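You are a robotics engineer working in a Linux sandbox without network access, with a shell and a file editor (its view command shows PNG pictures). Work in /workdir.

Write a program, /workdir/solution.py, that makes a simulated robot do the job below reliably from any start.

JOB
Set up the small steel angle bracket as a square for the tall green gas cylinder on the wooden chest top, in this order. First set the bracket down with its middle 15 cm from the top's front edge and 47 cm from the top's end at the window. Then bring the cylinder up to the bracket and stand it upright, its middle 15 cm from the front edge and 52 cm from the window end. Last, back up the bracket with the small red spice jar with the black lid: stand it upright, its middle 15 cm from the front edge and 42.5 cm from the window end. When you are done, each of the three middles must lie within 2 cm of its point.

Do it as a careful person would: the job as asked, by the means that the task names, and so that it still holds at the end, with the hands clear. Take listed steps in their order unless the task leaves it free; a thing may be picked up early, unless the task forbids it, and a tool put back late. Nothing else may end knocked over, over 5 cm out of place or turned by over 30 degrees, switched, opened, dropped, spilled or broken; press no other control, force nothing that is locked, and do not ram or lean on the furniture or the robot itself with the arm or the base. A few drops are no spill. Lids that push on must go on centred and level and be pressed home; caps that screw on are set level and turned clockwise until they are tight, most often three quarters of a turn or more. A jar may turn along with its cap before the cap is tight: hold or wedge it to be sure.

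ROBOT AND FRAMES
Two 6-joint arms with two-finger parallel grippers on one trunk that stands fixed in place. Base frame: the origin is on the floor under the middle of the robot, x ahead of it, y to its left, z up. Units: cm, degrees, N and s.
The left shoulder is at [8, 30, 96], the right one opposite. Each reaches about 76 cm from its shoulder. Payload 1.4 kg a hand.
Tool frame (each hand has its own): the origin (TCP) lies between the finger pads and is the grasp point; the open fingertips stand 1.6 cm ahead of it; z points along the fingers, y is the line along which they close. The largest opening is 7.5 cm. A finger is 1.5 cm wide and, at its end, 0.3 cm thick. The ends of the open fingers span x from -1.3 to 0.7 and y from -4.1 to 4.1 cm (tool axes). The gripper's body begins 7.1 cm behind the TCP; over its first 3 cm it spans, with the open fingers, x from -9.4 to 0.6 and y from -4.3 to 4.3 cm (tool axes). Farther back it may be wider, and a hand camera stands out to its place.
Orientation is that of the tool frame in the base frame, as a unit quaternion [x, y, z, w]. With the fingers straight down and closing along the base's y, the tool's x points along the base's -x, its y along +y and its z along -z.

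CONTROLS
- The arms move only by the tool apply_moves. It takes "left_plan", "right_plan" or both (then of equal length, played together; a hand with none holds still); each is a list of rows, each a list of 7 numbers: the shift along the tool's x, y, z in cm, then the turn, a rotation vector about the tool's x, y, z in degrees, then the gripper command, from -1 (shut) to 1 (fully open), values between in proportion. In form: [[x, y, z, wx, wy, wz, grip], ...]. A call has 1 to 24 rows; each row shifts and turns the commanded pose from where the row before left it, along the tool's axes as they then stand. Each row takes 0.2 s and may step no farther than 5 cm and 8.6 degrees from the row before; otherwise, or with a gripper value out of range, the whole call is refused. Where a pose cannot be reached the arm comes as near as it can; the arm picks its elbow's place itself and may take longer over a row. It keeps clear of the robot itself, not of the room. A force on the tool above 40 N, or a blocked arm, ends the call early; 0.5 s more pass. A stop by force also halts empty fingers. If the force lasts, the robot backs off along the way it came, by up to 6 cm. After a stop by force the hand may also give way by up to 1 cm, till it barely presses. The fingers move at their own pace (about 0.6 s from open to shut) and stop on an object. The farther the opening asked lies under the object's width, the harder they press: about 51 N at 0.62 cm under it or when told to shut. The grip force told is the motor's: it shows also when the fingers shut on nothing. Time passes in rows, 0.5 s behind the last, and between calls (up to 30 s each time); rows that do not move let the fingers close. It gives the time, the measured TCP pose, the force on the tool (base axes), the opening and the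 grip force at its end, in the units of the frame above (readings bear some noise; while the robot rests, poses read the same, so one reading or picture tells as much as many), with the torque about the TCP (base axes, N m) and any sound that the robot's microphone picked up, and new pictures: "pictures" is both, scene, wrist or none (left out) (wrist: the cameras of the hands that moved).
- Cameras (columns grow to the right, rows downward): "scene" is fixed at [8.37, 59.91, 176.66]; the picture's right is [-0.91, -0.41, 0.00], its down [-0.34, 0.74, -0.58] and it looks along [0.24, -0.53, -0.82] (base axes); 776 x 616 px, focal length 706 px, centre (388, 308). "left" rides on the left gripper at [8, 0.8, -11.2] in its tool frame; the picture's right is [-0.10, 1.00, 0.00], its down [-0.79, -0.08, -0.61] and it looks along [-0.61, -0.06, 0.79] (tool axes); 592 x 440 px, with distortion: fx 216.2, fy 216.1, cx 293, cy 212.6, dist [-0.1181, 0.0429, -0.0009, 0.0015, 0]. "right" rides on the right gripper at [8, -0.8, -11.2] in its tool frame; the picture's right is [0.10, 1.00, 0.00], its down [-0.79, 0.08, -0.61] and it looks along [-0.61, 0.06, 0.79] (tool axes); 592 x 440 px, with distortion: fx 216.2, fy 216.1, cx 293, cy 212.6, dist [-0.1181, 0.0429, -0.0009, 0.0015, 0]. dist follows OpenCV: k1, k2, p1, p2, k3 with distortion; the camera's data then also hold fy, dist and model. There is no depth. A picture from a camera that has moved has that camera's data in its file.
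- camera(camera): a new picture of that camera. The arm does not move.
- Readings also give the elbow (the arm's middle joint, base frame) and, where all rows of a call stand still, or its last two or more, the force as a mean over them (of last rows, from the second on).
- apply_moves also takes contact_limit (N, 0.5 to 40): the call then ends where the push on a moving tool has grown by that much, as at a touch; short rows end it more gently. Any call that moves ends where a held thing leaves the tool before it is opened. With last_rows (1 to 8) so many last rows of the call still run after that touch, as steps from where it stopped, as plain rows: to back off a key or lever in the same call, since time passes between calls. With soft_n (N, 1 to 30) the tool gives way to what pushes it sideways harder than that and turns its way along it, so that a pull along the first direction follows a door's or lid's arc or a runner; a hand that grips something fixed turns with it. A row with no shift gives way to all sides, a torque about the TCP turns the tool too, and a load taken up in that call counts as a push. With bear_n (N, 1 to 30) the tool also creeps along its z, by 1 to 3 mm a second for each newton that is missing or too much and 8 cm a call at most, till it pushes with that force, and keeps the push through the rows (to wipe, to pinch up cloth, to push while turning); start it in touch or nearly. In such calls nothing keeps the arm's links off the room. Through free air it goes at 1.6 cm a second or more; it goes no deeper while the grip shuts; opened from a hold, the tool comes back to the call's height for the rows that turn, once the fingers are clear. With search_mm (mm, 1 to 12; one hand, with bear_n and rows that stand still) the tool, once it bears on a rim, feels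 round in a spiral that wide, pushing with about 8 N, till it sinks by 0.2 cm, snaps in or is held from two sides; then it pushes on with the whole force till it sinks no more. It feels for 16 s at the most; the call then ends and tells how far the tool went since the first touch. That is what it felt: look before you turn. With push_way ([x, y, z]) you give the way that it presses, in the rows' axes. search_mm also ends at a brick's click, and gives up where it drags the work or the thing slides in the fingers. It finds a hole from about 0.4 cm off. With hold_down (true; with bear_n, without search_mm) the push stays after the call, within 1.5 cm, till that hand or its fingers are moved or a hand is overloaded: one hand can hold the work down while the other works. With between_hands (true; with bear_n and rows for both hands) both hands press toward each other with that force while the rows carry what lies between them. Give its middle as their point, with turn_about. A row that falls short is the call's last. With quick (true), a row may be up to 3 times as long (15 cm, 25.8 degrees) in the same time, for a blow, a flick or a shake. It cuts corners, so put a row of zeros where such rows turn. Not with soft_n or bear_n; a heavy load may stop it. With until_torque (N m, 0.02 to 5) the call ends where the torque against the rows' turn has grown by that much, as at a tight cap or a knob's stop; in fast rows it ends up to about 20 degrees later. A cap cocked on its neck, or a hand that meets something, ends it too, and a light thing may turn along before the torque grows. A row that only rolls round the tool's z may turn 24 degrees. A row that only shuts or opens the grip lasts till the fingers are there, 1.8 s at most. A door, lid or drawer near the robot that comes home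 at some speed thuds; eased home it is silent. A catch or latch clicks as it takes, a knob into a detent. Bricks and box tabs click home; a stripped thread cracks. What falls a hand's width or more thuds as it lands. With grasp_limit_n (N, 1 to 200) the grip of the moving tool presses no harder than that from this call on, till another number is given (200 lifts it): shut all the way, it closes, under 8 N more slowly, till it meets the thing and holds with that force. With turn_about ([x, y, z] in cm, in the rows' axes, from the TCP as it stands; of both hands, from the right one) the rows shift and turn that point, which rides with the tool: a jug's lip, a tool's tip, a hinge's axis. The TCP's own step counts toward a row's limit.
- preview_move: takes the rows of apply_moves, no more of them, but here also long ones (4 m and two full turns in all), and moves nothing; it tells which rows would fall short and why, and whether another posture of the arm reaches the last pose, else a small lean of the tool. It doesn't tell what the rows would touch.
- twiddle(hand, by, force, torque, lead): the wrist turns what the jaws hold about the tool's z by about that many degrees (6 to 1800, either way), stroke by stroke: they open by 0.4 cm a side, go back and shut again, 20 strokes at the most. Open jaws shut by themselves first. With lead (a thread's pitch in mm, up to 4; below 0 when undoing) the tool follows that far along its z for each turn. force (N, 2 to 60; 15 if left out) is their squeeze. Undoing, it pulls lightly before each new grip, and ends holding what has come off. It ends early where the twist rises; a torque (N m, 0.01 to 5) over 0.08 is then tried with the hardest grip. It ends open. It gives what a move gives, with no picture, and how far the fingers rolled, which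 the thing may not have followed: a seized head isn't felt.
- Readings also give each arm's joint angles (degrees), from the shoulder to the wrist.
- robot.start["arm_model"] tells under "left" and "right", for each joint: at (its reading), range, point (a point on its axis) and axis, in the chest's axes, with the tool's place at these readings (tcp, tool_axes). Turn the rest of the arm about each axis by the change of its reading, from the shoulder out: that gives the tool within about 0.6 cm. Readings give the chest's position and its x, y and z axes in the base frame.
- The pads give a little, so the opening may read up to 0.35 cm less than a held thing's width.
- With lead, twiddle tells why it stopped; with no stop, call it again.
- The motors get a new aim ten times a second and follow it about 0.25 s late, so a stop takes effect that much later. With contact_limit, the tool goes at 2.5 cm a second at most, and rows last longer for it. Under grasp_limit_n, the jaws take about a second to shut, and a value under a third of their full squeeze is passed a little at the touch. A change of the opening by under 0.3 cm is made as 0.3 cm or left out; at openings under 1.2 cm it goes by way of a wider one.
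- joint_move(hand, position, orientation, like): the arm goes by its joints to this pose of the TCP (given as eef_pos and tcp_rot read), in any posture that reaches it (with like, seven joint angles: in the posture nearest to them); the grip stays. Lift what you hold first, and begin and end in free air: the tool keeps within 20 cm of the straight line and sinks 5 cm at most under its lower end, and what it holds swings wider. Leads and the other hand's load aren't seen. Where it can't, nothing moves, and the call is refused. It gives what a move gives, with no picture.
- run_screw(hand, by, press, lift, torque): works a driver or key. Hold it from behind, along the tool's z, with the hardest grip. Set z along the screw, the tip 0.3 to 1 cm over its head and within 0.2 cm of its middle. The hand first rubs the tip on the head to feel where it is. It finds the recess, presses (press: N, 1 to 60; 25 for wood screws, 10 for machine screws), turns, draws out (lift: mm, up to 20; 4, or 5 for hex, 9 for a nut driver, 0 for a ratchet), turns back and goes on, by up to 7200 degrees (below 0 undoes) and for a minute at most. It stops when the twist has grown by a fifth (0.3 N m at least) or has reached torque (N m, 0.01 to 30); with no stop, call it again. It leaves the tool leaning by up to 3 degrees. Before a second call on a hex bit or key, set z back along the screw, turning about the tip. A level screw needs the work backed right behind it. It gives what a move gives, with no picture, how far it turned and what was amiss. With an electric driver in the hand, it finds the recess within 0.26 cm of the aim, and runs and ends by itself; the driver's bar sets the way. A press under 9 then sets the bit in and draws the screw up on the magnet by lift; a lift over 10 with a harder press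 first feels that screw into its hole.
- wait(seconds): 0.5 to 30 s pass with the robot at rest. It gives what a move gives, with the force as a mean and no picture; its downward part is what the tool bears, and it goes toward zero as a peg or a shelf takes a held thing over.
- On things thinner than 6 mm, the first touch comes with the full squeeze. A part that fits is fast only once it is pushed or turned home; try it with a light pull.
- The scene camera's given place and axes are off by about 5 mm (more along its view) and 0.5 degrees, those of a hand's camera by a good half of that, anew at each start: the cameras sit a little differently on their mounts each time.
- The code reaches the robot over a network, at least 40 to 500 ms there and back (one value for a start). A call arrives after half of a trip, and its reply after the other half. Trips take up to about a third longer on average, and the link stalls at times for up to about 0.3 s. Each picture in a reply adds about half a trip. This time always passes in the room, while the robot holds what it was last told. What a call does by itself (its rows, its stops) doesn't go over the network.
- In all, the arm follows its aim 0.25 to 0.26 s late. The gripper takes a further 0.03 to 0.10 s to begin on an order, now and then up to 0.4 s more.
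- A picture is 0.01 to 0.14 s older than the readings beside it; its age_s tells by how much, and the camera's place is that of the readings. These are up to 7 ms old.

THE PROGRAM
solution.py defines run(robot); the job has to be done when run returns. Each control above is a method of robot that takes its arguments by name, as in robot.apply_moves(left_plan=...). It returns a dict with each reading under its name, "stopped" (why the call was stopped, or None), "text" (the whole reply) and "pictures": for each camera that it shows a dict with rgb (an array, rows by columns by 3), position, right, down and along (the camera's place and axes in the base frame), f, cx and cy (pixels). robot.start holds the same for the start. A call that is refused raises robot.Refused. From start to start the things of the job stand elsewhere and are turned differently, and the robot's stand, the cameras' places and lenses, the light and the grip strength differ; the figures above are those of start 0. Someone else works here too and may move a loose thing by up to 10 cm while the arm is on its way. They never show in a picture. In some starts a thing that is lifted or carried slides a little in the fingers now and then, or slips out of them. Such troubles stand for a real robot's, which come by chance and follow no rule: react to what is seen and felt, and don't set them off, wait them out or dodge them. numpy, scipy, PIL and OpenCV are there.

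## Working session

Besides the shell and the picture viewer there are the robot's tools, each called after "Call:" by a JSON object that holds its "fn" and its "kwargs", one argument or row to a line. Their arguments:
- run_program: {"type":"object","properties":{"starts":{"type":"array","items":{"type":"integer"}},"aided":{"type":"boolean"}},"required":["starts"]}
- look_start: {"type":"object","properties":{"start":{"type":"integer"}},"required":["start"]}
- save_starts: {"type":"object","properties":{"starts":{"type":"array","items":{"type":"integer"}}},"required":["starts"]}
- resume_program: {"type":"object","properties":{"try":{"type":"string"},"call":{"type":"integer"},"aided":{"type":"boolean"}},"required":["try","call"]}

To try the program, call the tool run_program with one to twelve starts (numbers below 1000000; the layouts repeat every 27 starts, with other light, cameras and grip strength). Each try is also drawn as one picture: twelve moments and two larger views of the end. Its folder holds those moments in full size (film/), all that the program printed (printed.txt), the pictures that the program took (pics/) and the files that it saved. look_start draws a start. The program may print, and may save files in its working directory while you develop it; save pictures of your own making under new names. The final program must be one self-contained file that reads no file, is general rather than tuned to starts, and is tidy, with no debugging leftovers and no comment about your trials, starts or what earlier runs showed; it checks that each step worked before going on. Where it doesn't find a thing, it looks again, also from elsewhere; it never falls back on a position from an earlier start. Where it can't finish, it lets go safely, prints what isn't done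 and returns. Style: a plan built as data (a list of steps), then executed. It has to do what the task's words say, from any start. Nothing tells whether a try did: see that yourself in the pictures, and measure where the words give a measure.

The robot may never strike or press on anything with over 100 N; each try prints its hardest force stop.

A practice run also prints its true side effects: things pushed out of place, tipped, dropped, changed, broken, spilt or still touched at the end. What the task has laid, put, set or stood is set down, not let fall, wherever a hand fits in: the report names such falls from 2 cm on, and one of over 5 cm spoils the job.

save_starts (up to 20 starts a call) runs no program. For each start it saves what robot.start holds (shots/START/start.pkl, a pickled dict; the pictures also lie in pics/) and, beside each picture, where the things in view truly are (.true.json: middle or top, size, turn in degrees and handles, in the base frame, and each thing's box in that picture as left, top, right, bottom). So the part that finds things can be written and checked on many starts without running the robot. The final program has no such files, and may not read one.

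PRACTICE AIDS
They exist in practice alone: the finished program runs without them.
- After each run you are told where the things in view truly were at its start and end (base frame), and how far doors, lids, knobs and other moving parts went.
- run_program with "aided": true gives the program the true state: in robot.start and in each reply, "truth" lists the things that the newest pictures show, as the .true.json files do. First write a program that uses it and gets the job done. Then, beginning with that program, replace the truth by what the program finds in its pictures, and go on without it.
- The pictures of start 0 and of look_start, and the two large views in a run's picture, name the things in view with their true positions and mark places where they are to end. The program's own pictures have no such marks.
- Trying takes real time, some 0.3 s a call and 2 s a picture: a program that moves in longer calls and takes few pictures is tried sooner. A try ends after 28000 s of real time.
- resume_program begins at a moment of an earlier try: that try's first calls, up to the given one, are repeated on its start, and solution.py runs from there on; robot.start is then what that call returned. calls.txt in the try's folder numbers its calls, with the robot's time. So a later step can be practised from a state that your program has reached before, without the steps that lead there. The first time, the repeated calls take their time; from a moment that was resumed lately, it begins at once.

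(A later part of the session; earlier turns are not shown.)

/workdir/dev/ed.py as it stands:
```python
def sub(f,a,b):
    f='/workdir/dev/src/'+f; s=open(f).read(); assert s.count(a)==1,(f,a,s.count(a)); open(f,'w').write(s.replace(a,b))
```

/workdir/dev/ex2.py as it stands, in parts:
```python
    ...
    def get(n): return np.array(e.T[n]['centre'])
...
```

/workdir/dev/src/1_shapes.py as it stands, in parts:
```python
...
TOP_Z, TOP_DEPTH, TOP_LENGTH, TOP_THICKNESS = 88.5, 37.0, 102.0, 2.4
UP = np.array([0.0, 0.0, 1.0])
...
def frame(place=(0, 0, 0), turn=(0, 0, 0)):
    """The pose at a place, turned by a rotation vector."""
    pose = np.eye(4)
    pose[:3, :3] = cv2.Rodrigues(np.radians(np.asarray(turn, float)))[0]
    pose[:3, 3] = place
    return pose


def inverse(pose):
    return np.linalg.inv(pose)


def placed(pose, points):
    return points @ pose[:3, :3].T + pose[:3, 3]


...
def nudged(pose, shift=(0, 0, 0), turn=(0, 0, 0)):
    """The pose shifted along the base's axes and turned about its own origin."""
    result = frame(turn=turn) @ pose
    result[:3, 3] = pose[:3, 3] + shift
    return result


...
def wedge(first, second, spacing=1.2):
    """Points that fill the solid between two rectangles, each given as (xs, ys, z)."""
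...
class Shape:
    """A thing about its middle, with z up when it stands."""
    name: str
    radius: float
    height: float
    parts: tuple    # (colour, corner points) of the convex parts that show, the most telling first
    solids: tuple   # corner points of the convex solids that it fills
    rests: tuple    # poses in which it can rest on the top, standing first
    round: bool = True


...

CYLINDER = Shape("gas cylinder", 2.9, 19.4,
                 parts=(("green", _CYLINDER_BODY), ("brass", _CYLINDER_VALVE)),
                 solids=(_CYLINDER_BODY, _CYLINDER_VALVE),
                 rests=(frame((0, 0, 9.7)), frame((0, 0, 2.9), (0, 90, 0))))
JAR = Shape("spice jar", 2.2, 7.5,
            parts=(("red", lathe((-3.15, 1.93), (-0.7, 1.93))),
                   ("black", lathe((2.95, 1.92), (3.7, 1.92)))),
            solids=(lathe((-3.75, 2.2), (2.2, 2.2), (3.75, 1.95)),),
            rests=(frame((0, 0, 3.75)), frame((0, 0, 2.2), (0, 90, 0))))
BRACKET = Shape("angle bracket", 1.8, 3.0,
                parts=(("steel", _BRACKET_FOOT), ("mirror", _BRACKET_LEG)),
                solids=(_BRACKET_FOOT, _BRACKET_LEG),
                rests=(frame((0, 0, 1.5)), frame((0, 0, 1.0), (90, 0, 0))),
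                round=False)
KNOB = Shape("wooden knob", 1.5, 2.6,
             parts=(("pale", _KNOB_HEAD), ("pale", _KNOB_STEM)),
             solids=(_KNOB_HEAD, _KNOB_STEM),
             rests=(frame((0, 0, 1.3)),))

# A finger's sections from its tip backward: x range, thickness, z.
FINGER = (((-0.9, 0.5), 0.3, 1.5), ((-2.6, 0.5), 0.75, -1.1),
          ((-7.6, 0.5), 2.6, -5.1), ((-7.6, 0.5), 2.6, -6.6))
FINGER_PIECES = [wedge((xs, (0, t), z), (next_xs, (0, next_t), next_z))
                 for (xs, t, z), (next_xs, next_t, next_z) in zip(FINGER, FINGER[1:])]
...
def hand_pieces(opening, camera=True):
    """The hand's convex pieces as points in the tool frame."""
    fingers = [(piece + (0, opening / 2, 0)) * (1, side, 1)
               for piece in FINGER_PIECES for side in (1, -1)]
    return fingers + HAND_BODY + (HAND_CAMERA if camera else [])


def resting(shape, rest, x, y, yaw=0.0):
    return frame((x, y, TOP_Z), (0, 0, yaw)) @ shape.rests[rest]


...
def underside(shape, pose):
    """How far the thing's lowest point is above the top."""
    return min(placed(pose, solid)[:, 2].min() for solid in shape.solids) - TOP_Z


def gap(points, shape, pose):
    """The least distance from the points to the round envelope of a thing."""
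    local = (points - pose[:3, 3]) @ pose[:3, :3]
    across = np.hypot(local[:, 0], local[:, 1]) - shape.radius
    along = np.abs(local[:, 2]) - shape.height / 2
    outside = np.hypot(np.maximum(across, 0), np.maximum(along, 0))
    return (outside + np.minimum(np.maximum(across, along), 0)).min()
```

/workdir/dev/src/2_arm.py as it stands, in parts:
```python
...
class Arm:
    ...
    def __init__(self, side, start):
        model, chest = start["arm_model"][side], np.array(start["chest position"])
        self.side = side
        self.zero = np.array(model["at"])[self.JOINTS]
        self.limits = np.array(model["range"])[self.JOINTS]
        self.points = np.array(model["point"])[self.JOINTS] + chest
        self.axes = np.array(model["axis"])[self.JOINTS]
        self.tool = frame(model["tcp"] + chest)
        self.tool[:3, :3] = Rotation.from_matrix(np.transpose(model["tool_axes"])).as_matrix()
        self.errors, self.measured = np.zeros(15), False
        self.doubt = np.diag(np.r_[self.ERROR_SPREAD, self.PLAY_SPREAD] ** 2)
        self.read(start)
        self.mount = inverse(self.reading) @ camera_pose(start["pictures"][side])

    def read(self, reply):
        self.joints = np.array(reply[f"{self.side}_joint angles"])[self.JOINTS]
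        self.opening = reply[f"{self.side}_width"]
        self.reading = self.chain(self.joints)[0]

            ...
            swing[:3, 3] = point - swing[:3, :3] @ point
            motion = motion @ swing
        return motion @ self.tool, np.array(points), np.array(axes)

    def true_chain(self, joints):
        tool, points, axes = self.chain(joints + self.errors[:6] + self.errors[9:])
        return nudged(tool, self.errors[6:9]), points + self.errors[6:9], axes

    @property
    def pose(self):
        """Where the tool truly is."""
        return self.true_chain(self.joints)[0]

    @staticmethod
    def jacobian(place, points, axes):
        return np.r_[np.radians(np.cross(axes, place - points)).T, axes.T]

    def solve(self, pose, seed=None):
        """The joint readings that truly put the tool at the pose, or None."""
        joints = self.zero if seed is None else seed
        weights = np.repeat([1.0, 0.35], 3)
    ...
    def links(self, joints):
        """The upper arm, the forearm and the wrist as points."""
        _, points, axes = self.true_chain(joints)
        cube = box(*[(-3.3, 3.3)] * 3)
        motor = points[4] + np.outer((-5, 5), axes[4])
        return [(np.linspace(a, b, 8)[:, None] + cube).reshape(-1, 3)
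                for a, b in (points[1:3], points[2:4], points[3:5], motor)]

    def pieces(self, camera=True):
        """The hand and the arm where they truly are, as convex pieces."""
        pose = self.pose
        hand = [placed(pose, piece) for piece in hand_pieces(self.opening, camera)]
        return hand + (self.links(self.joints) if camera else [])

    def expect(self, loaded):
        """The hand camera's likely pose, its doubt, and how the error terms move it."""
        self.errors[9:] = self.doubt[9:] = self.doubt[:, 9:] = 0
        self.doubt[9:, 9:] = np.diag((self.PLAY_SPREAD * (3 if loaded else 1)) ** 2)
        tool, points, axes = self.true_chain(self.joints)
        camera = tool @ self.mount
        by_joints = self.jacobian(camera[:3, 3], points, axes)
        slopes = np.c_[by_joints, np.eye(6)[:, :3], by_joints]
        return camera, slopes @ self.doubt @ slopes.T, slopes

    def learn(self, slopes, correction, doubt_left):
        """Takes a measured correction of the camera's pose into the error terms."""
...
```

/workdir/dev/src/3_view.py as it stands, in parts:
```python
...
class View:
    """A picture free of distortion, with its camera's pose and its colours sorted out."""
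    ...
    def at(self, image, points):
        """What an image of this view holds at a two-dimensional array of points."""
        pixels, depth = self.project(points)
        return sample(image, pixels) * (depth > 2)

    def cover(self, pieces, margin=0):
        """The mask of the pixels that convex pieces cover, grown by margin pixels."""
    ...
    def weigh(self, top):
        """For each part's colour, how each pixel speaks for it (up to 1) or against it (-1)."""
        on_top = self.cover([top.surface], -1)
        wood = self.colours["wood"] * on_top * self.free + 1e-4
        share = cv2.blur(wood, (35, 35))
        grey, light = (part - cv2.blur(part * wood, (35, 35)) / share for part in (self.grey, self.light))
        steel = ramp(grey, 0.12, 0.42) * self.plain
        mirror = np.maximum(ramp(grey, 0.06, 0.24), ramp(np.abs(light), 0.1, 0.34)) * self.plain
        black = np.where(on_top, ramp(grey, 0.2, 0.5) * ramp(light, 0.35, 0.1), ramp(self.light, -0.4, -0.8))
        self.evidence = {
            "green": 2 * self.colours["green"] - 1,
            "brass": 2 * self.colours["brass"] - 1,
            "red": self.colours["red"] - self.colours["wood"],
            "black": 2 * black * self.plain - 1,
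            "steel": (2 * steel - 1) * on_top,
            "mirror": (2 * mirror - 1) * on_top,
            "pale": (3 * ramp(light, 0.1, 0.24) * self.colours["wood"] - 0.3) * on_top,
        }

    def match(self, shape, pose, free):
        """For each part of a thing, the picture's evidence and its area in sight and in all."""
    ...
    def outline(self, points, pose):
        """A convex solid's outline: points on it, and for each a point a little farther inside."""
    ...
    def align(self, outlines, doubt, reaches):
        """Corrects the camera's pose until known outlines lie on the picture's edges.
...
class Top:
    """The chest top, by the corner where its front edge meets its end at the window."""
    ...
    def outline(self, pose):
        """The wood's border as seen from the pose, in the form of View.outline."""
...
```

```bash
cd /workdir/dev; python - <<'EOF'
from ed import sub
sub('1_shapes.py','''wedge((xs, (0, t), z), (next_xs, (0, next_t), next_z))''','''wedge((xs, (0.05, t), z), (next_xs, (0.05, next_t), next_z))''')
sub('1_shapes.py','''(((-0.9, 0.5), 0.3, 1.5), ((-2.6, 0.5), 0.75, -1.1),
          ((-7.6, 0.5), 2.6, -5.1), ((-7.6, 0.5), 2.6, -6.6))''','''(((-0.9, 0.5), 0.35, 1.5), ((-2.6, 0.5), 0.8, -1.1),
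          ((-7.6, 0.5), 2.65, -5.1), ((-7.6, 0.5), 2.65, -6.6))''')
sub('1_shapes.py','''    radius: float
    height: float
''','''    height: float
    core: tuple     # half sides of a rectangle; grown by the radius, it is the footprint
    radius: float
''')
sub('1_shapes.py','''    rests: tuple    # poses in which it can rest on the top, standing first
    round: bool = True
''','''
    @property
    def round(self):
        return not any(self.core)
''')
sub('1_shapes.py','''Shape("gas cylinder", 2.9, 19.4,''','''Shape("gas cylinder", 19.4, (0, 0), 2.9,''')
sub('1_shapes.py','''_CYLINDER_VALVE),
                 rests=(frame((0, 0, 9.7)), frame((0, 0, 2.9), (0, 90, 0))))''','''_CYLINDER_VALVE))''')
sub('1_shapes.py','''Shape("spice jar", 2.2, 7.5,''','''Shape("spice jar", 7.5, (0, 0), 2.2,''')
sub('1_shapes.py''' if False else '1_shapes.py','''(3.75, 1.95)),),
            rests=(frame((0, 0, 3.75)), frame((0, 0, 2.2), (0, 90, 0))))''','''(3.75, 1.95)),))''')
sub('1_shapes.py','''Shape("angle bracket", 1.8, 3.0,''','''Shape("angle bracket", 3.0, (1.5, 1.0), 0.0,''')
sub('1_shapes.py','''_BRACKET_LEG),
                rests=(frame((0, 0, 1.5)), frame((0, 0, 1.0), (90, 0, 0))),
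                round=False)''','''_BRACKET_LEG))''')
sub('1_shapes.py','''Shape("wooden knob", 1.5, 2.6,''','''Shape("wooden knob", 2.6, (0, 0), 1.5,''')
sub('1_shapes.py','''_KNOB_STEM),
             rests=(frame((0, 0, 1.3)),))''','''_KNOB_STEM))''')
sub('1_shapes.py','''def resting(shape, rest, x, y, yaw=0.0):
    return frame((x, y, TOP_Z), (0, 0, yaw)) @ shape.rests[rest]''','''def standing(shape, spot, yaw=0.0):
    return frame((spot[0], spot[1], TOP_Z + shape.height / 2), (0, 0, yaw))


def body(shape, pose):
    return [placed(pose, solid) for solid in shape.solids]''')
sub('1_shapes.py','''min(placed(pose, solid)[:, 2].min() for solid in shape.solids) - TOP_Z''','''np.concatenate(body(shape, pose))[:, 2].min() - TOP_Z''')
sub('1_shapes.py','''to the round envelope of a thing''','''to the envelope of a thing''')
sub('1_shapes.py','''np.hypot(local[:, 0], local[:, 1]) - shape.radius''','''np.hypot(*np.maximum(np.abs(local[:, :2]) - shape.core, 0).T) - shape.radius''')
sub('3_view.py','''        on_top = self.cover([top.surface], -1)
''','''        self.on_top = on_top = self.cover([top.surface], -1)
''')
EOF
cat > src/4_sight.py <<'EOF'
def level_grid(xs, ys, spacing):
    """Points in the top's plane, as rows along x and columns along y."""
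    x, y = np.meshgrid(np.arange(*xs, spacing), np.arange(*ys, spacing), indexing="ij")
    return np.stack([x, y, np.full_like(x, TOP_Z)], 2)


def peaks(heat, count, apart):
    """The indices of the highest positive spots of a map."""
    tops = np.argwhere((heat == cv2.dilate(heat, np.ones((apart, apart)))) & (heat > 0))
    return sorted(map(tuple, tops), key=lambda spot: -heat[spot])[:count]


@dataclass
class Sighting:
    """A pose of a thing and how well the pictures bear it out."""
    pose: np.ndarray
    evidence: float   # pixels that speak for it, less those against it
    telling: float    # the same for its most telling part, in the best view
    area: float       # its pixels that nothing hides
    share: float      # how much of it is in sight in the best view

    @property
    def in_sight(self):
        return self.share > 0.25

    @property
    def good(self):
        return self.in_sight and self.evidence > max(12, 0.2 * self.area)

    @property
    def refuted(self):
        return self.in_sight and self.evidence < -max(12, 0.4 * self.area)


class Sight:
    """What the cameras have told of the top, the things on it and the arms.

    All places count in the frame of the scene camera as fitted to the top's edges.
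    """

    SCENE_DOUBT = np.eye(6)
    MOUNT_DOUBT = np.diag(np.array([0.3, 0.3, 0.2, 0.3, 0.3, 0.3]) ** 2)

    def __init__(self, arms):
        self.arms = arms
        self.top = self.scene_pose = None
        self.poses = {}     # the last known pose of each thing
        self.seen = set()   # the things that the latest look has borne out

    def open_view(self, name, picture):
        """A view in which the robot is masked."""
        view = View(picture)
        if name in self.arms:
            view.pose = self.arms[name].pose @ self.arms[name].mount
        elif self.scene_pose is not None:
            view.pose = self.scene_pose
        for side, arm in self.arms.items():
            margin = 3 if side == name else 2 if arm.measured else 12
            view.free *= 1 - view.cover(arm.pieces(whole=side != name), margin)
        return view

    def find_top(self, picture):
        """Finds the top and fits the scene camera to it; tells whether that worked."""
        view, spacing = self.open_view("scene", picture), 0.25
        grid = level_grid((10, 110), (-90, 90), spacing)
        wood = view.at((2 * view.colours["wood"] - 1) * view.free, grid)
        slab = np.ones((round(TOP_DEPTH / spacing), round(TOP_LENGTH / spacing)), np.float32)
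        for spot in peaks(cv2.matchTemplate(wood, slab, cv2.TM_CCORR), 1, 3):
            top = Top(grid[spot])
            fitting = view.align(lambda pose: [("wood", top.outline(pose))],
                                 self.SCENE_DOUBT, (25, 12, 6, 4, 3))[2]
            if fitting >= 50:
                self.top, self.scene_pose = top, view.pose
        return self.top is not None

    def fit_mount(self, side, picture):
        """Corrects the hand camera's place on the hand by the fingers that it sees."""
        arm, view = self.arms[side], View(picture)
        view.pose = arm.mount
        fingers = hand_pieces(arm.opening)[:4]
        fitting = view.align(lambda pose: [("dark", view.outline(piece, pose)) for piece in fingers],
                             self.MOUNT_DOUBT, (8, 5, 3))[2]
        if fitting >= 25:
            arm.mount = view.pose

    def fit_arm(self, side, picture):
        """Measures where a hand truly is from the top's edges and the things on it."""
        arm = self.arms[side]
        view = self.open_view(side, picture)
        free = view.free
        view.pose, doubt, slopes = arm.expect()
        if arm.held:
            view.free = free * (1 - view.cover(body(arm.held, arm.pose @ arm.hold), 6))
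        marks = [("dark" if colour == "black" else colour, placed(self.poses[shape], points))
                 for shape in (CYLINDER, JAR) if shape in self.seen for colour, points in shape.parts]

        def outlines(pose):
            return [("wood", self.top.outline(pose)),
                    *((colour, view.outline(points, pose)) for colour, points in marks)]

        reaches = (20, 10, 5, 3) if arm.measured else (40, 25, 12, 6, 4, 3)
        correction, doubt_left, fitting = view.align(outlines, doubt, reaches)
        if fitting >= 20:
            arm.learn(slopes, correction, doubt_left)
        view.pose, view.free = arm.pose @ arm.mount, free
        return view

    def look(self, pictures):
        """Takes in a scene picture and hand pictures of one moment."""
        holders = [arm for arm in self.arms.values() if arm.held]
        self.poses.update({arm.held: arm.pose @ arm.hold for arm in holders})
        loose = [shape for shape in (CYLINDER, JAR, BRACKET, KNOB)
                 if all(arm.held is not shape for arm in holders)]
        scene = self.open_view("scene", pictures["scene"])
        scene.weigh(self.top)
        self.seen = {shape for shape in loose if shape in (CYLINDER, JAR) and self.locate(shape, [scene])}
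        views = [self.fit_arm(side, pictures[side]) for side in self.arms if side in pictures]
        views.append(self.open_view("scene", pictures["scene"]))
        for view in views:
            view.weigh(self.top)
        self.seen = {arm.held for arm in holders if self.locate_held(arm, views)}
        self.seen |= {shape for shape in loose if self.locate(shape, views)}

    def others(self, shape):
        return {other: pose for other, pose in self.poses.items() if other is not shape}

    def unhidden(self, view, shape, pose=None):
        """The pixels free of the robot and of other things; given a pose, of nearer things."""
        def distance(place):
            return np.linalg.norm(place[:2, 3] - view.pose[:2, 3])

        solids = [solid for other, place in self.others(shape).items() for solid in body(other, place)
                  if pose is None or distance(place) < distance(pose)]
        return view.free * (1 - view.cover(solids, 1))

    def fit(self, shape, views, pose_of, steps=(), stiffness=0.0):
        """The best Sighting among the poses pose_of(*values), with values starting at zero."""
        values = np.zeros(len(steps))
        frees = [self.unhidden(view, shape, pose_of(*values)) for view in views]

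        def matches(trial):
            pose = pose_of(*trial)
            return np.array([view.match(shape, pose, free) for view, free in zip(views, frees)])

        if steps:
            pull = stiffness * matches(values)[..., 1].sum()
            options = dict(initial_simplex=np.r_[[values], np.eye(len(steps))], xatol=0.05, fatol=1)
            values = minimize(lambda units: pull * np.abs(units).sum() - matches(units * steps)[..., 0].sum(),
                              values, method="Nelder-Mead", options=options).x * steps
        evidence, area, whole = matches(values).T
        return Sighting(pose_of(*values), evidence.sum(), evidence[0].max(), area.sum(),
                        (area.sum(0) / (whole.sum(0) + 1)).max())

    def fit_standing(self, shape, views, pose):
        """The best Sighting of a thing on the top near the pose."""
        if shape.round:
            return self.fit(shape, views, lambda x, y: nudged(pose, (x, y, 0)), (0.4, 0.4))
        return self.fit(shape, views, lambda x, y, yaw: nudged(pose, (x, y, 0), (0, 0, yaw)),
                        (0.3, 0.3, 15))

    def stands_alone(self, shape, views, pose):
        """Whether a thing at this pose would be clear of the others, with bare wood around it."""
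        solids, wood, around = body(shape, pose), 0, 0
        for view in views:
            ring = (view.cover(solids, 7) - view.cover(solids, 3)) * view.on_top * self.unhidden(view, shape)
            wood, around = wood + (ring * view.colours["wood"]).sum(), around + ring.sum()
        return wood >= 0.7 * around and all(gap(np.concatenate(solids), *other) > -0.5
                                            for other in self.others(shape).items())

    def search(self, shape, views):
        """The good Sightings of a thing at the likeliest spots of the whole top."""
        x, y, _ = self.top.corner
        grid, heat = level_grid((x, x + TOP_DEPTH), (y, y + TOP_LENGTH), 0.25), 0
        for view, (colour, points) in itertools.product(views, shape.parts):
            image = view.evidence[colour] * self.unhidden(view, shape)
            height = points[:, 2].mean() + shape.height / 2
            size = int(4 * np.ptp(points[:, 1]))
            heat = heat + cv2.blur(view.at(image + 0.6 * np.abs(image), grid + UP * height), (size, size))
        yaws = (0,) if shape.round else range(0, 360, 45)
        sightings = [self.fit_standing(shape, views, standing(shape, grid[spot], yaw))
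                     for spot in peaks(heat, 3, 17) for yaw in yaws]
        return [sighting for sighting in sightings if sighting.good and sighting.telling > 15
                and self.stands_alone(shape, views, sighting.pose)]

    def locate(self, shape, views):
        """Finds a thing where it was, or else anywhere on the top; tells whether it is seen."""
        last = self.poses.get(shape)
        if last is not None:
            before = self.fit(shape, views, lambda: last)
            if not before.in_sight:
                return False
            near = self.fit_standing(shape, views, last)
            if near.good and np.linalg.norm(near.pose[:3, 3] - last[:3, 3]) < 0.8:
                self.poses[shape] = near.pose
                return True
        sightings = self.search(shape, views)
        if sightings:
            self.poses[shape] = max(sightings, key=lambda sighting: sighting.evidence).pose
        elif last is not None and before.refuted:
            del self.poses[shape]
        return bool(sightings)

    def locate_held(self, arm, views):
        """Measures how a thing sits between the fingers; tells whether it is seen there."""
        tool, hold = arm.pose, arm.hold
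        sighting = self.fit(arm.held, views, lambda x, z, turn: tool @ frame((x, 0, z), (0, turn, 0)) @ hold,
                            (0.4, 0.4, 4), stiffness=0.01)
        if sighting.good:
            arm.hold = inverse(tool) @ sighting.pose
        self.poses[arm.held] = tool @ arm.hold
        return sighting.good
EOF
python - <<'EOF'
import sys; sys.path.insert(0,'/workdir/dev')
from ed import sub
sub('2_arm.py','''        self.read(start)
''','''        self.grip = 1.0                # the gripper's command
        self.held = self.hold = None   # the thing in the fingers and its pose in the tool frame
        self.read(start)
''')
sub('2_arm.py','''    def pieces(self, camera=True):
        """The hand and the arm where they truly are, as convex pieces."""''','''    def pieces(self, whole):
        """Convex pieces of the hand where it truly is; if whole, with its camera and the arm."""''')
sub('2_arm.py','''hand_pieces(self.opening, camera)]
        return hand + (self.links(self.joints) if camera else [])''','''hand_pieces(self.opening, whole)]
        return hand + (self.links(self.joints) if whole else [])''')
sub('2_arm.py','''def expect(self, loaded):''','''def expect(self):''')
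sub('2_arm.py','''(3 if loaded else 1)''','''(3 if self.held is CYLINDER else 1)''')
EOF
cd /workdir/dev; python build.py; python t2.py 004_start0 004_start2 004_start17 003_start3 | cut -c1-130; python t5.py | tail -42
```

```text
718 lines
004_start0 top True [-1.   0.5  0. ]
  mount left [0.15 0.32 0.11] [-0.12 -0.14 -0.04]
  mount right [0.15 0.06 0.14] [ 0.05 -0.11 -0.07]
   2 park          cyli -0.03,-0.09 jar  0.07,-0.34 brac  0.02,-0.18 yaw   -2 knob  0.01,-0.34 1.2s
   5 br25_35_12    cyli -0.02,-0.08 jar  0.08,-0.37 brac  0.08,-0.23 yaw   -1 knob -0.05,-0.13 0.2s
   6 br-10_35_9    cyli -0.01,-0.08 jar  0.19,-0.22 brac  0.18,-0.18 yaw   -2 knob -0.05,-0.24 0.2s
   7 br50_30_9     cyli  0.09,-0.14 jar  0.09,-0.47 brac  0.06,-0.32 yaw   -1 knob -0.04,-0.24 0.2s
   8 goal          cyli -0.02,-0.08 jar? 0.18,-0.36 brac  0.09,-0.27 yaw    0 knob -0.05,-0.12 0.2s
  10 jar           cyli -0.02,-0.08 jar  0.06,-0.37 brac  0.11,-0.21 yaw    0 knob -0.03,-0.12 0.2s
  12 cyl60_12      cyli -0.02,-0.08 jar  0.03,-0.33 brac  0.04,-0.31 yaw   -3 knob  0.03,-0.00 0.2s
  13 cyl65_8       cyli  0.10,-0.19 jar  0.04,-0.40 brac? 0.04,-0.31 yaw   -3 knob  0.03,-0.56 0.8s
  14 park2         cyli  0.01,-0.11 jar  0.01,-0.26 brac  0.00,-0.16 yaw   -4 knob  0.01,-0.38 0.3s
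004_start2 top True [ 0.25 -0.25  0.  ]
  mount left [0.14 0.16 0.06] [ 0.04 -0.1  -0.08]
  mount right [-0.03  0.03 -0.11] [-0.   -0.09 -0.04]
   2 park          cyli  0.01, 0.32 jar  0.02, 0.05 brac -0.02, 0.17 yaw   -2 knob -0.20, 0.13 1.2s
   5 br25_35_12    cyli  0.02, 0.32 jar -0.04, 0.16 brac  0.05, 0.16 yaw    2 knob -0.16, 0.17 0.2s
   6 br-10_35_9    cyli  0.00, 0.33 jar  0.03,-0.01 brac? 0.05, 0.16 yaw    2 knob -0.16, 0.14 0.7s
   7 br50_30_9     cyli  0.00, 0.33 jar -0.06, 0.08 brac  0.04, 0.10 yaw    1 knob -0.15, 0.15 0.2s
   8 goal          cyli -0.02, 0.32 jar?-0.11, 0.18 brac? 0.04, 0.10 yaw    1 knob -0.18, 0.17 0.2s
  10 jar           cyli  0.02, 0.33 jar  0.05, 0.07 brac  0.10, 0.16 yaw    1 knob -0.26, 0.22 0.2s
  12 cyl60_12      cyli  0.00, 0.30 jar  0.01, 0.04 brac -0.04, 0.16 yaw   -5 knob -0.06, 0.20 0.2s
  13 cyl65_8       cyli -0.02, 0.32 jar -0.01, 0.04 brac  0.01, 0.14 yaw    1 knob  0.07, 0.37 0.2s
  14 park2         cyli  0.01, 0.31 jar  0.03, 0.03 brac  0.03, 0.14 yaw    1 knob -0.04, 0.11 0.2s
004_start17 top True [0.   0.25 0.  ]
  mount left [-0.2   0.15  0.36] [-0.02 -0.14 -0.04]
  mount right [ 0.26 -0.3  -0.31] [ 0.05 -0.17  0.03]
   2 park          cyli -0.05,-0.04 jar  0.06,-0.18 brac  0.02,-0.13 yaw    5 knob -0.02,-0.15 1.3s
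   5 br25_35_12    cyli -0.04,-0.04 jar -0.06,-0.32 brac  0.05,-0.15 yaw   -0 knob  0.02,-0.10 0.2s
   6 br-10_35_9    cyli -0.07,-0.04 jar?-0.06,-0.32 brac  0.08,-0.23 yaw    2 knob  0.02,-0.10 0.2s
   7 br50_30_9     cyli -0.05,-0.04 jar  0.05,-0.26 brac  0.01,-0.17 yaw    1 knob -0.02,-0.14 0.2s
   8 goal          cyli -0.05,-0.03 jar -0.02,-0.29 brac  0.05,-0.09 yaw    2 knob -0.04,-0.10 0.2s
  10 jar           cyli -0.05,-0.05 jar?-0.01,-0.17 brac  0.09,-0.15 yaw    2 knob -0.05,-0.08 0.2s
  12 cyl60_12      cyli  0.00,-0.09 jar  0.01,-0.19 brac  0.01,-0.15 yaw   14 knob -0.01,-0.02 0.2s
  13 cyl65_8       cyli -0.10,-0.06 jar -0.03,-0.23 brac -0.01,-0.14 yaw   14 knob -0.01,-0.13 0.2s
  14 park2         cyli -0.05,-0.05 jar  0.04,-0.19 brac  0.10,-0.20 yaw   24 knob  0.04,-0.20 0.3s
003_start3 top True [ 0.75 -1.    0.  ]
  mount left [0.01 0.14 0.12] [-0.15 -0.15  0.03]
  mount right [ 0.27 -0.05 -0.24] [ 0.05 -0.1  -0.04]
   2 park          cyli -0.01,-0.00 jar -0.02,-0.13 brac -0.03,-0.02 yaw    2 knob  0.00,-0.15 1.2s
   5 br0_10        cyli -0.01, 0.02 jar  0.11,-0.14 brac  0.04,-0.08 yaw    0 knob -0.26, 0.00 0.2s
   6 br20_10       cyli -0.01, 0.02 jar -0.01,-0.10 brac  0.03,-0.01 yaw   -1 knob -0.12,-0.11 0.2s
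   7 br35_10       cyli -0.01, 0.02 jar -0.03,-0.10 brac  0.03, 0.01 yaw   -1 knob -0.00,-0.14 0.2s
   8 br35_5        cyli -0.01, 0.02 jar -0.03,-0.09 brac  0.22,-0.21 yaw    0 knob -0.02,-0.11 0.2s
  10 jar20_10      cyli -0.02, 0.05 jar -0.04,-0.12 brac  0.01, 0.00 yaw   -0 knob -0.11,-0.11 0.8s
  11 jar35_10      cyli -0.01, 0.03 jar -0.01,-0.11 brac  0.00, 0.05 yaw   -1 knob -0.06,-0.11 0.2s
  12 jar35_6       cyli -0.02, 0.05 jar -0.01,-0.06 brac -0.04, 0.10 yaw   -3 knob -0.76, 0.03 0.2s
  14 cyl60_12      cyli -0.02,-0.02 jar -0.08,-0.12 brac -0.04,-0.14 yaw    2 knob  0.11,-0.01 0.2s
  15 cyl75_12      cyli  0.00,-0.02 jar -0.05,-0.11 brac?-0.04,-0.14 yaw    2 knob? 0.11,-0.01 0.8s
  16 cyl75_7       cyli -0.00,-0.03 jar -0.05,-0.11 brac -0.05,-0.06 yaw   -2 knob -0.37,-0.07 0.2s
004_start38 right [-0.15  0.03  0.25] [ 0.01  0.01 -0.02] [-0.15  0.04  0.25] [-0.14  0.04  0.19]
[-0.02  0.1   0.12] [0.2  0.18 0.19]
0 [-1.  -0.5]  cyli  0.00,-0.07 jar  0.11,-0.34 brac  0.05,-0.30 yaw    1 knob -0.53,-50.26
1 [-1.5  0.5]  cyli -0.06,-0.10 jar  0.20,-0.51 brac  0.05,-0.18 yaw   -1 knob LOST       
2 [ 0.25 -0.25]  cyli -0.01, 0.15 jar LOST        brac  3.65,-7.52 yaw  -94 knob -0.28, 0.06
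3 [ 0.75 -1.  ]  cyli -0.01, 0.06 jar LOST        brac  3.02,-9.34 yaw   96 knob -0.23,-0.13
4 [1.25 1.75]  cyli -0.11,-0.15 jar LOST        brac  5.06,-6.17 yaw  -10 knob LOST       
5 [ 0.5  -0.25]  cyli -0.14, 0.03 jar  0.06,-0.35 brac  0.01,-0.06 yaw    2 knob LOST       
6 [0.25 0.  ]  cyli  0.05, 0.15 jar  0.09,-0.29 brac  0.05,-0.17 yaw   -0 knob  1.26,-48.45
7 [ 1.75 -0.75]  cyli -0.22,-0.04 jar LOST        brac  0.05, 0.09 yaw   -0 knob LOST       
8 [0.75 0.75]  cyli -0.00,-0.05 jar -0.03,-0.13 brac -0.05,-0.04 yaw    1 knob LOST       
9 [1. 0.]  cyli LOST        jar  0.08,-0.06 brac -0.10, 0.04 yaw    1 knob  0.09,-0.55
10 [ 0.75 -1.25]  cyli -0.04, 0.00 jar LOST        brac -0.05,-0.13 yaw   -2 knob LOST       
11 [1. 0.]  cyli -0.13, 0.03 jar  0.03,-0.20 brac  0.04,-0.10 yaw   -2 knob LOST       
12 [-0.75 -1.  ]  cyli  0.01,-0.00 jar  0.07,-0.25 brac  0.04,-0.05 yaw   -1 knob LOST       
13 [-1.75  0.5 ]  cyli -0.02,-0.03 jar  0.05,-0.28 brac  0.15,-0.25 yaw    0 knob -0.29,-53.83
14 [0.5  1.75]  cyli LOST        jar  0.04,-0.06 brac  0.06,-0.09 yaw   -1 knob -1.46,-54.47
15 [0.   0.25]  cyli -0.01, 0.08 jar LOST        brac  4.12,-10.38 yaw  120 knob -0.11,-0.05
16 [0.25 0.25]  cyli -0.07,-0.05 jar  0.06,-0.30 brac  0.01,-0.14 yaw   -2 knob LOST       
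17 [0.25 0.  ]  cyli -0.21, 0.10 jar -0.01,-0.06 brac -8.45,17.69 yaw -171 knob LOST       
18 [-0.25  0.  ]  cyli  0.09, 0.11 jar LOST        brac  0.01,-0.02 yaw   -1 knob -0.04,-0.27
19 [-0.75 -0.75]  cyli -0.01, 0.06 jar -0.02,-0.17 brac  0.05,-0.11 yaw   -2 knob LOST       
20 [0.  0.5]  cyli -0.05,-0.10 jar  0.00,-0.20 brac  0.03,-0.21 yaw   -1 knob  0.10,-0.55
21 [0.25 1.  ]  cyli  0.01,-0.06 jar  0.00,-0.16 brac  0.11,-0.16 yaw   -4 knob LOST       
22 [-0.25 -1.25]  cyli -0.12, 0.08 jar  0.09,-0.29 brac  0.02,-0.26 yaw    3 knob LOST       
23 [-0.75  0.  ]  cyli  0.05,-0.05 jar LOST        brac -0.01,-0.17 yaw    0 knob -0.76,-0.41
24 [1.5  0.25]  cyli -0.16, 0.02 jar -0.02,-0.28 brac -0.02,-0.12 yaw    2 knob LOST       
25 [0.25 0.25]  cyli  0.01,-0.12 jar  0.12,-0.38 brac  0.03,-0.13 yaw   -0 knob  0.02,-0.41
26 [-1.   -0.75]  cyli  0.03,-0.07 jar  0.11,-0.20 brac  0.04,-0.08 yaw    0 knob LOST       
27 [0.  0.5]  cyli -0.01, 0.02 jar  0.14,-0.21 brac  0.01,-0.02 yaw    2 knob -0.24,-50.50
28 [-1.25 -0.5 ]  cyli  0.05, 0.07 jar  0.08,-0.06 brac  6.00,-6.64 yaw   42 knob -0.07,-0.02
29 [0.5  0.75]  cyli -0.07,-0.12 jar  0.02,-0.43 brac  0.03,-0.11 yaw   -6 knob LOST       
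30 [-1.75  0.  ]  cyli  0.11,-0.24 jar  0.23,-0.61 brac  0.09,-0.33 yaw   -3 knob  0.26,-12.72
31 [-0.5  0.5]  cyli -0.01,-0.05 jar  0.08,-0.13 brac  0.00,-0.10 yaw    1 knob -0.11,-0.20
32 [0.5 0.5]  cyli -0.19, 0.09 jar LOST        brac  7.83,-14.41 yaw -129 knob  0.75,-46.55
33 [1.5 1. ]  cyli -0.06,-0.13 jar LOST        brac  0.03,-0.16 yaw    0 knob -0.23,-46.09
34 [0.5 0.5]  cyli -0.05, 0.08 jar -0.02,-0.17 brac -0.04,-0.04 yaw    5 knob 18.10,-76.42
35 [ 0.5  -0.25]  cyli  0.01, 0.00 jar -0.01,-0.15 brac  0.05,-0.04 yaw    0 knob -0.32, 0.08
36 [-1.   0.5]  cyli  0.06, 0.15 jar  0.24, 0.01 brac  0.00, 0.01 yaw   -4 knob LOST       
37 [-1.  1.]  cyli  0.09, 0.07 jar LOST        brac  0.21, 0.02 yaw   16 knob LOST       
38 [-0.25  1.25]  cyli -0.03, 0.05 jar LOST        brac  3.31,-4.67 yaw -133 knob -0.15,-0.08
39 [-1.   -0.25]  cyli -0.08,-0.21 jar  0.06,-0.31 brac  0.09,-0.26 yaw   -2 knob LOST       
```

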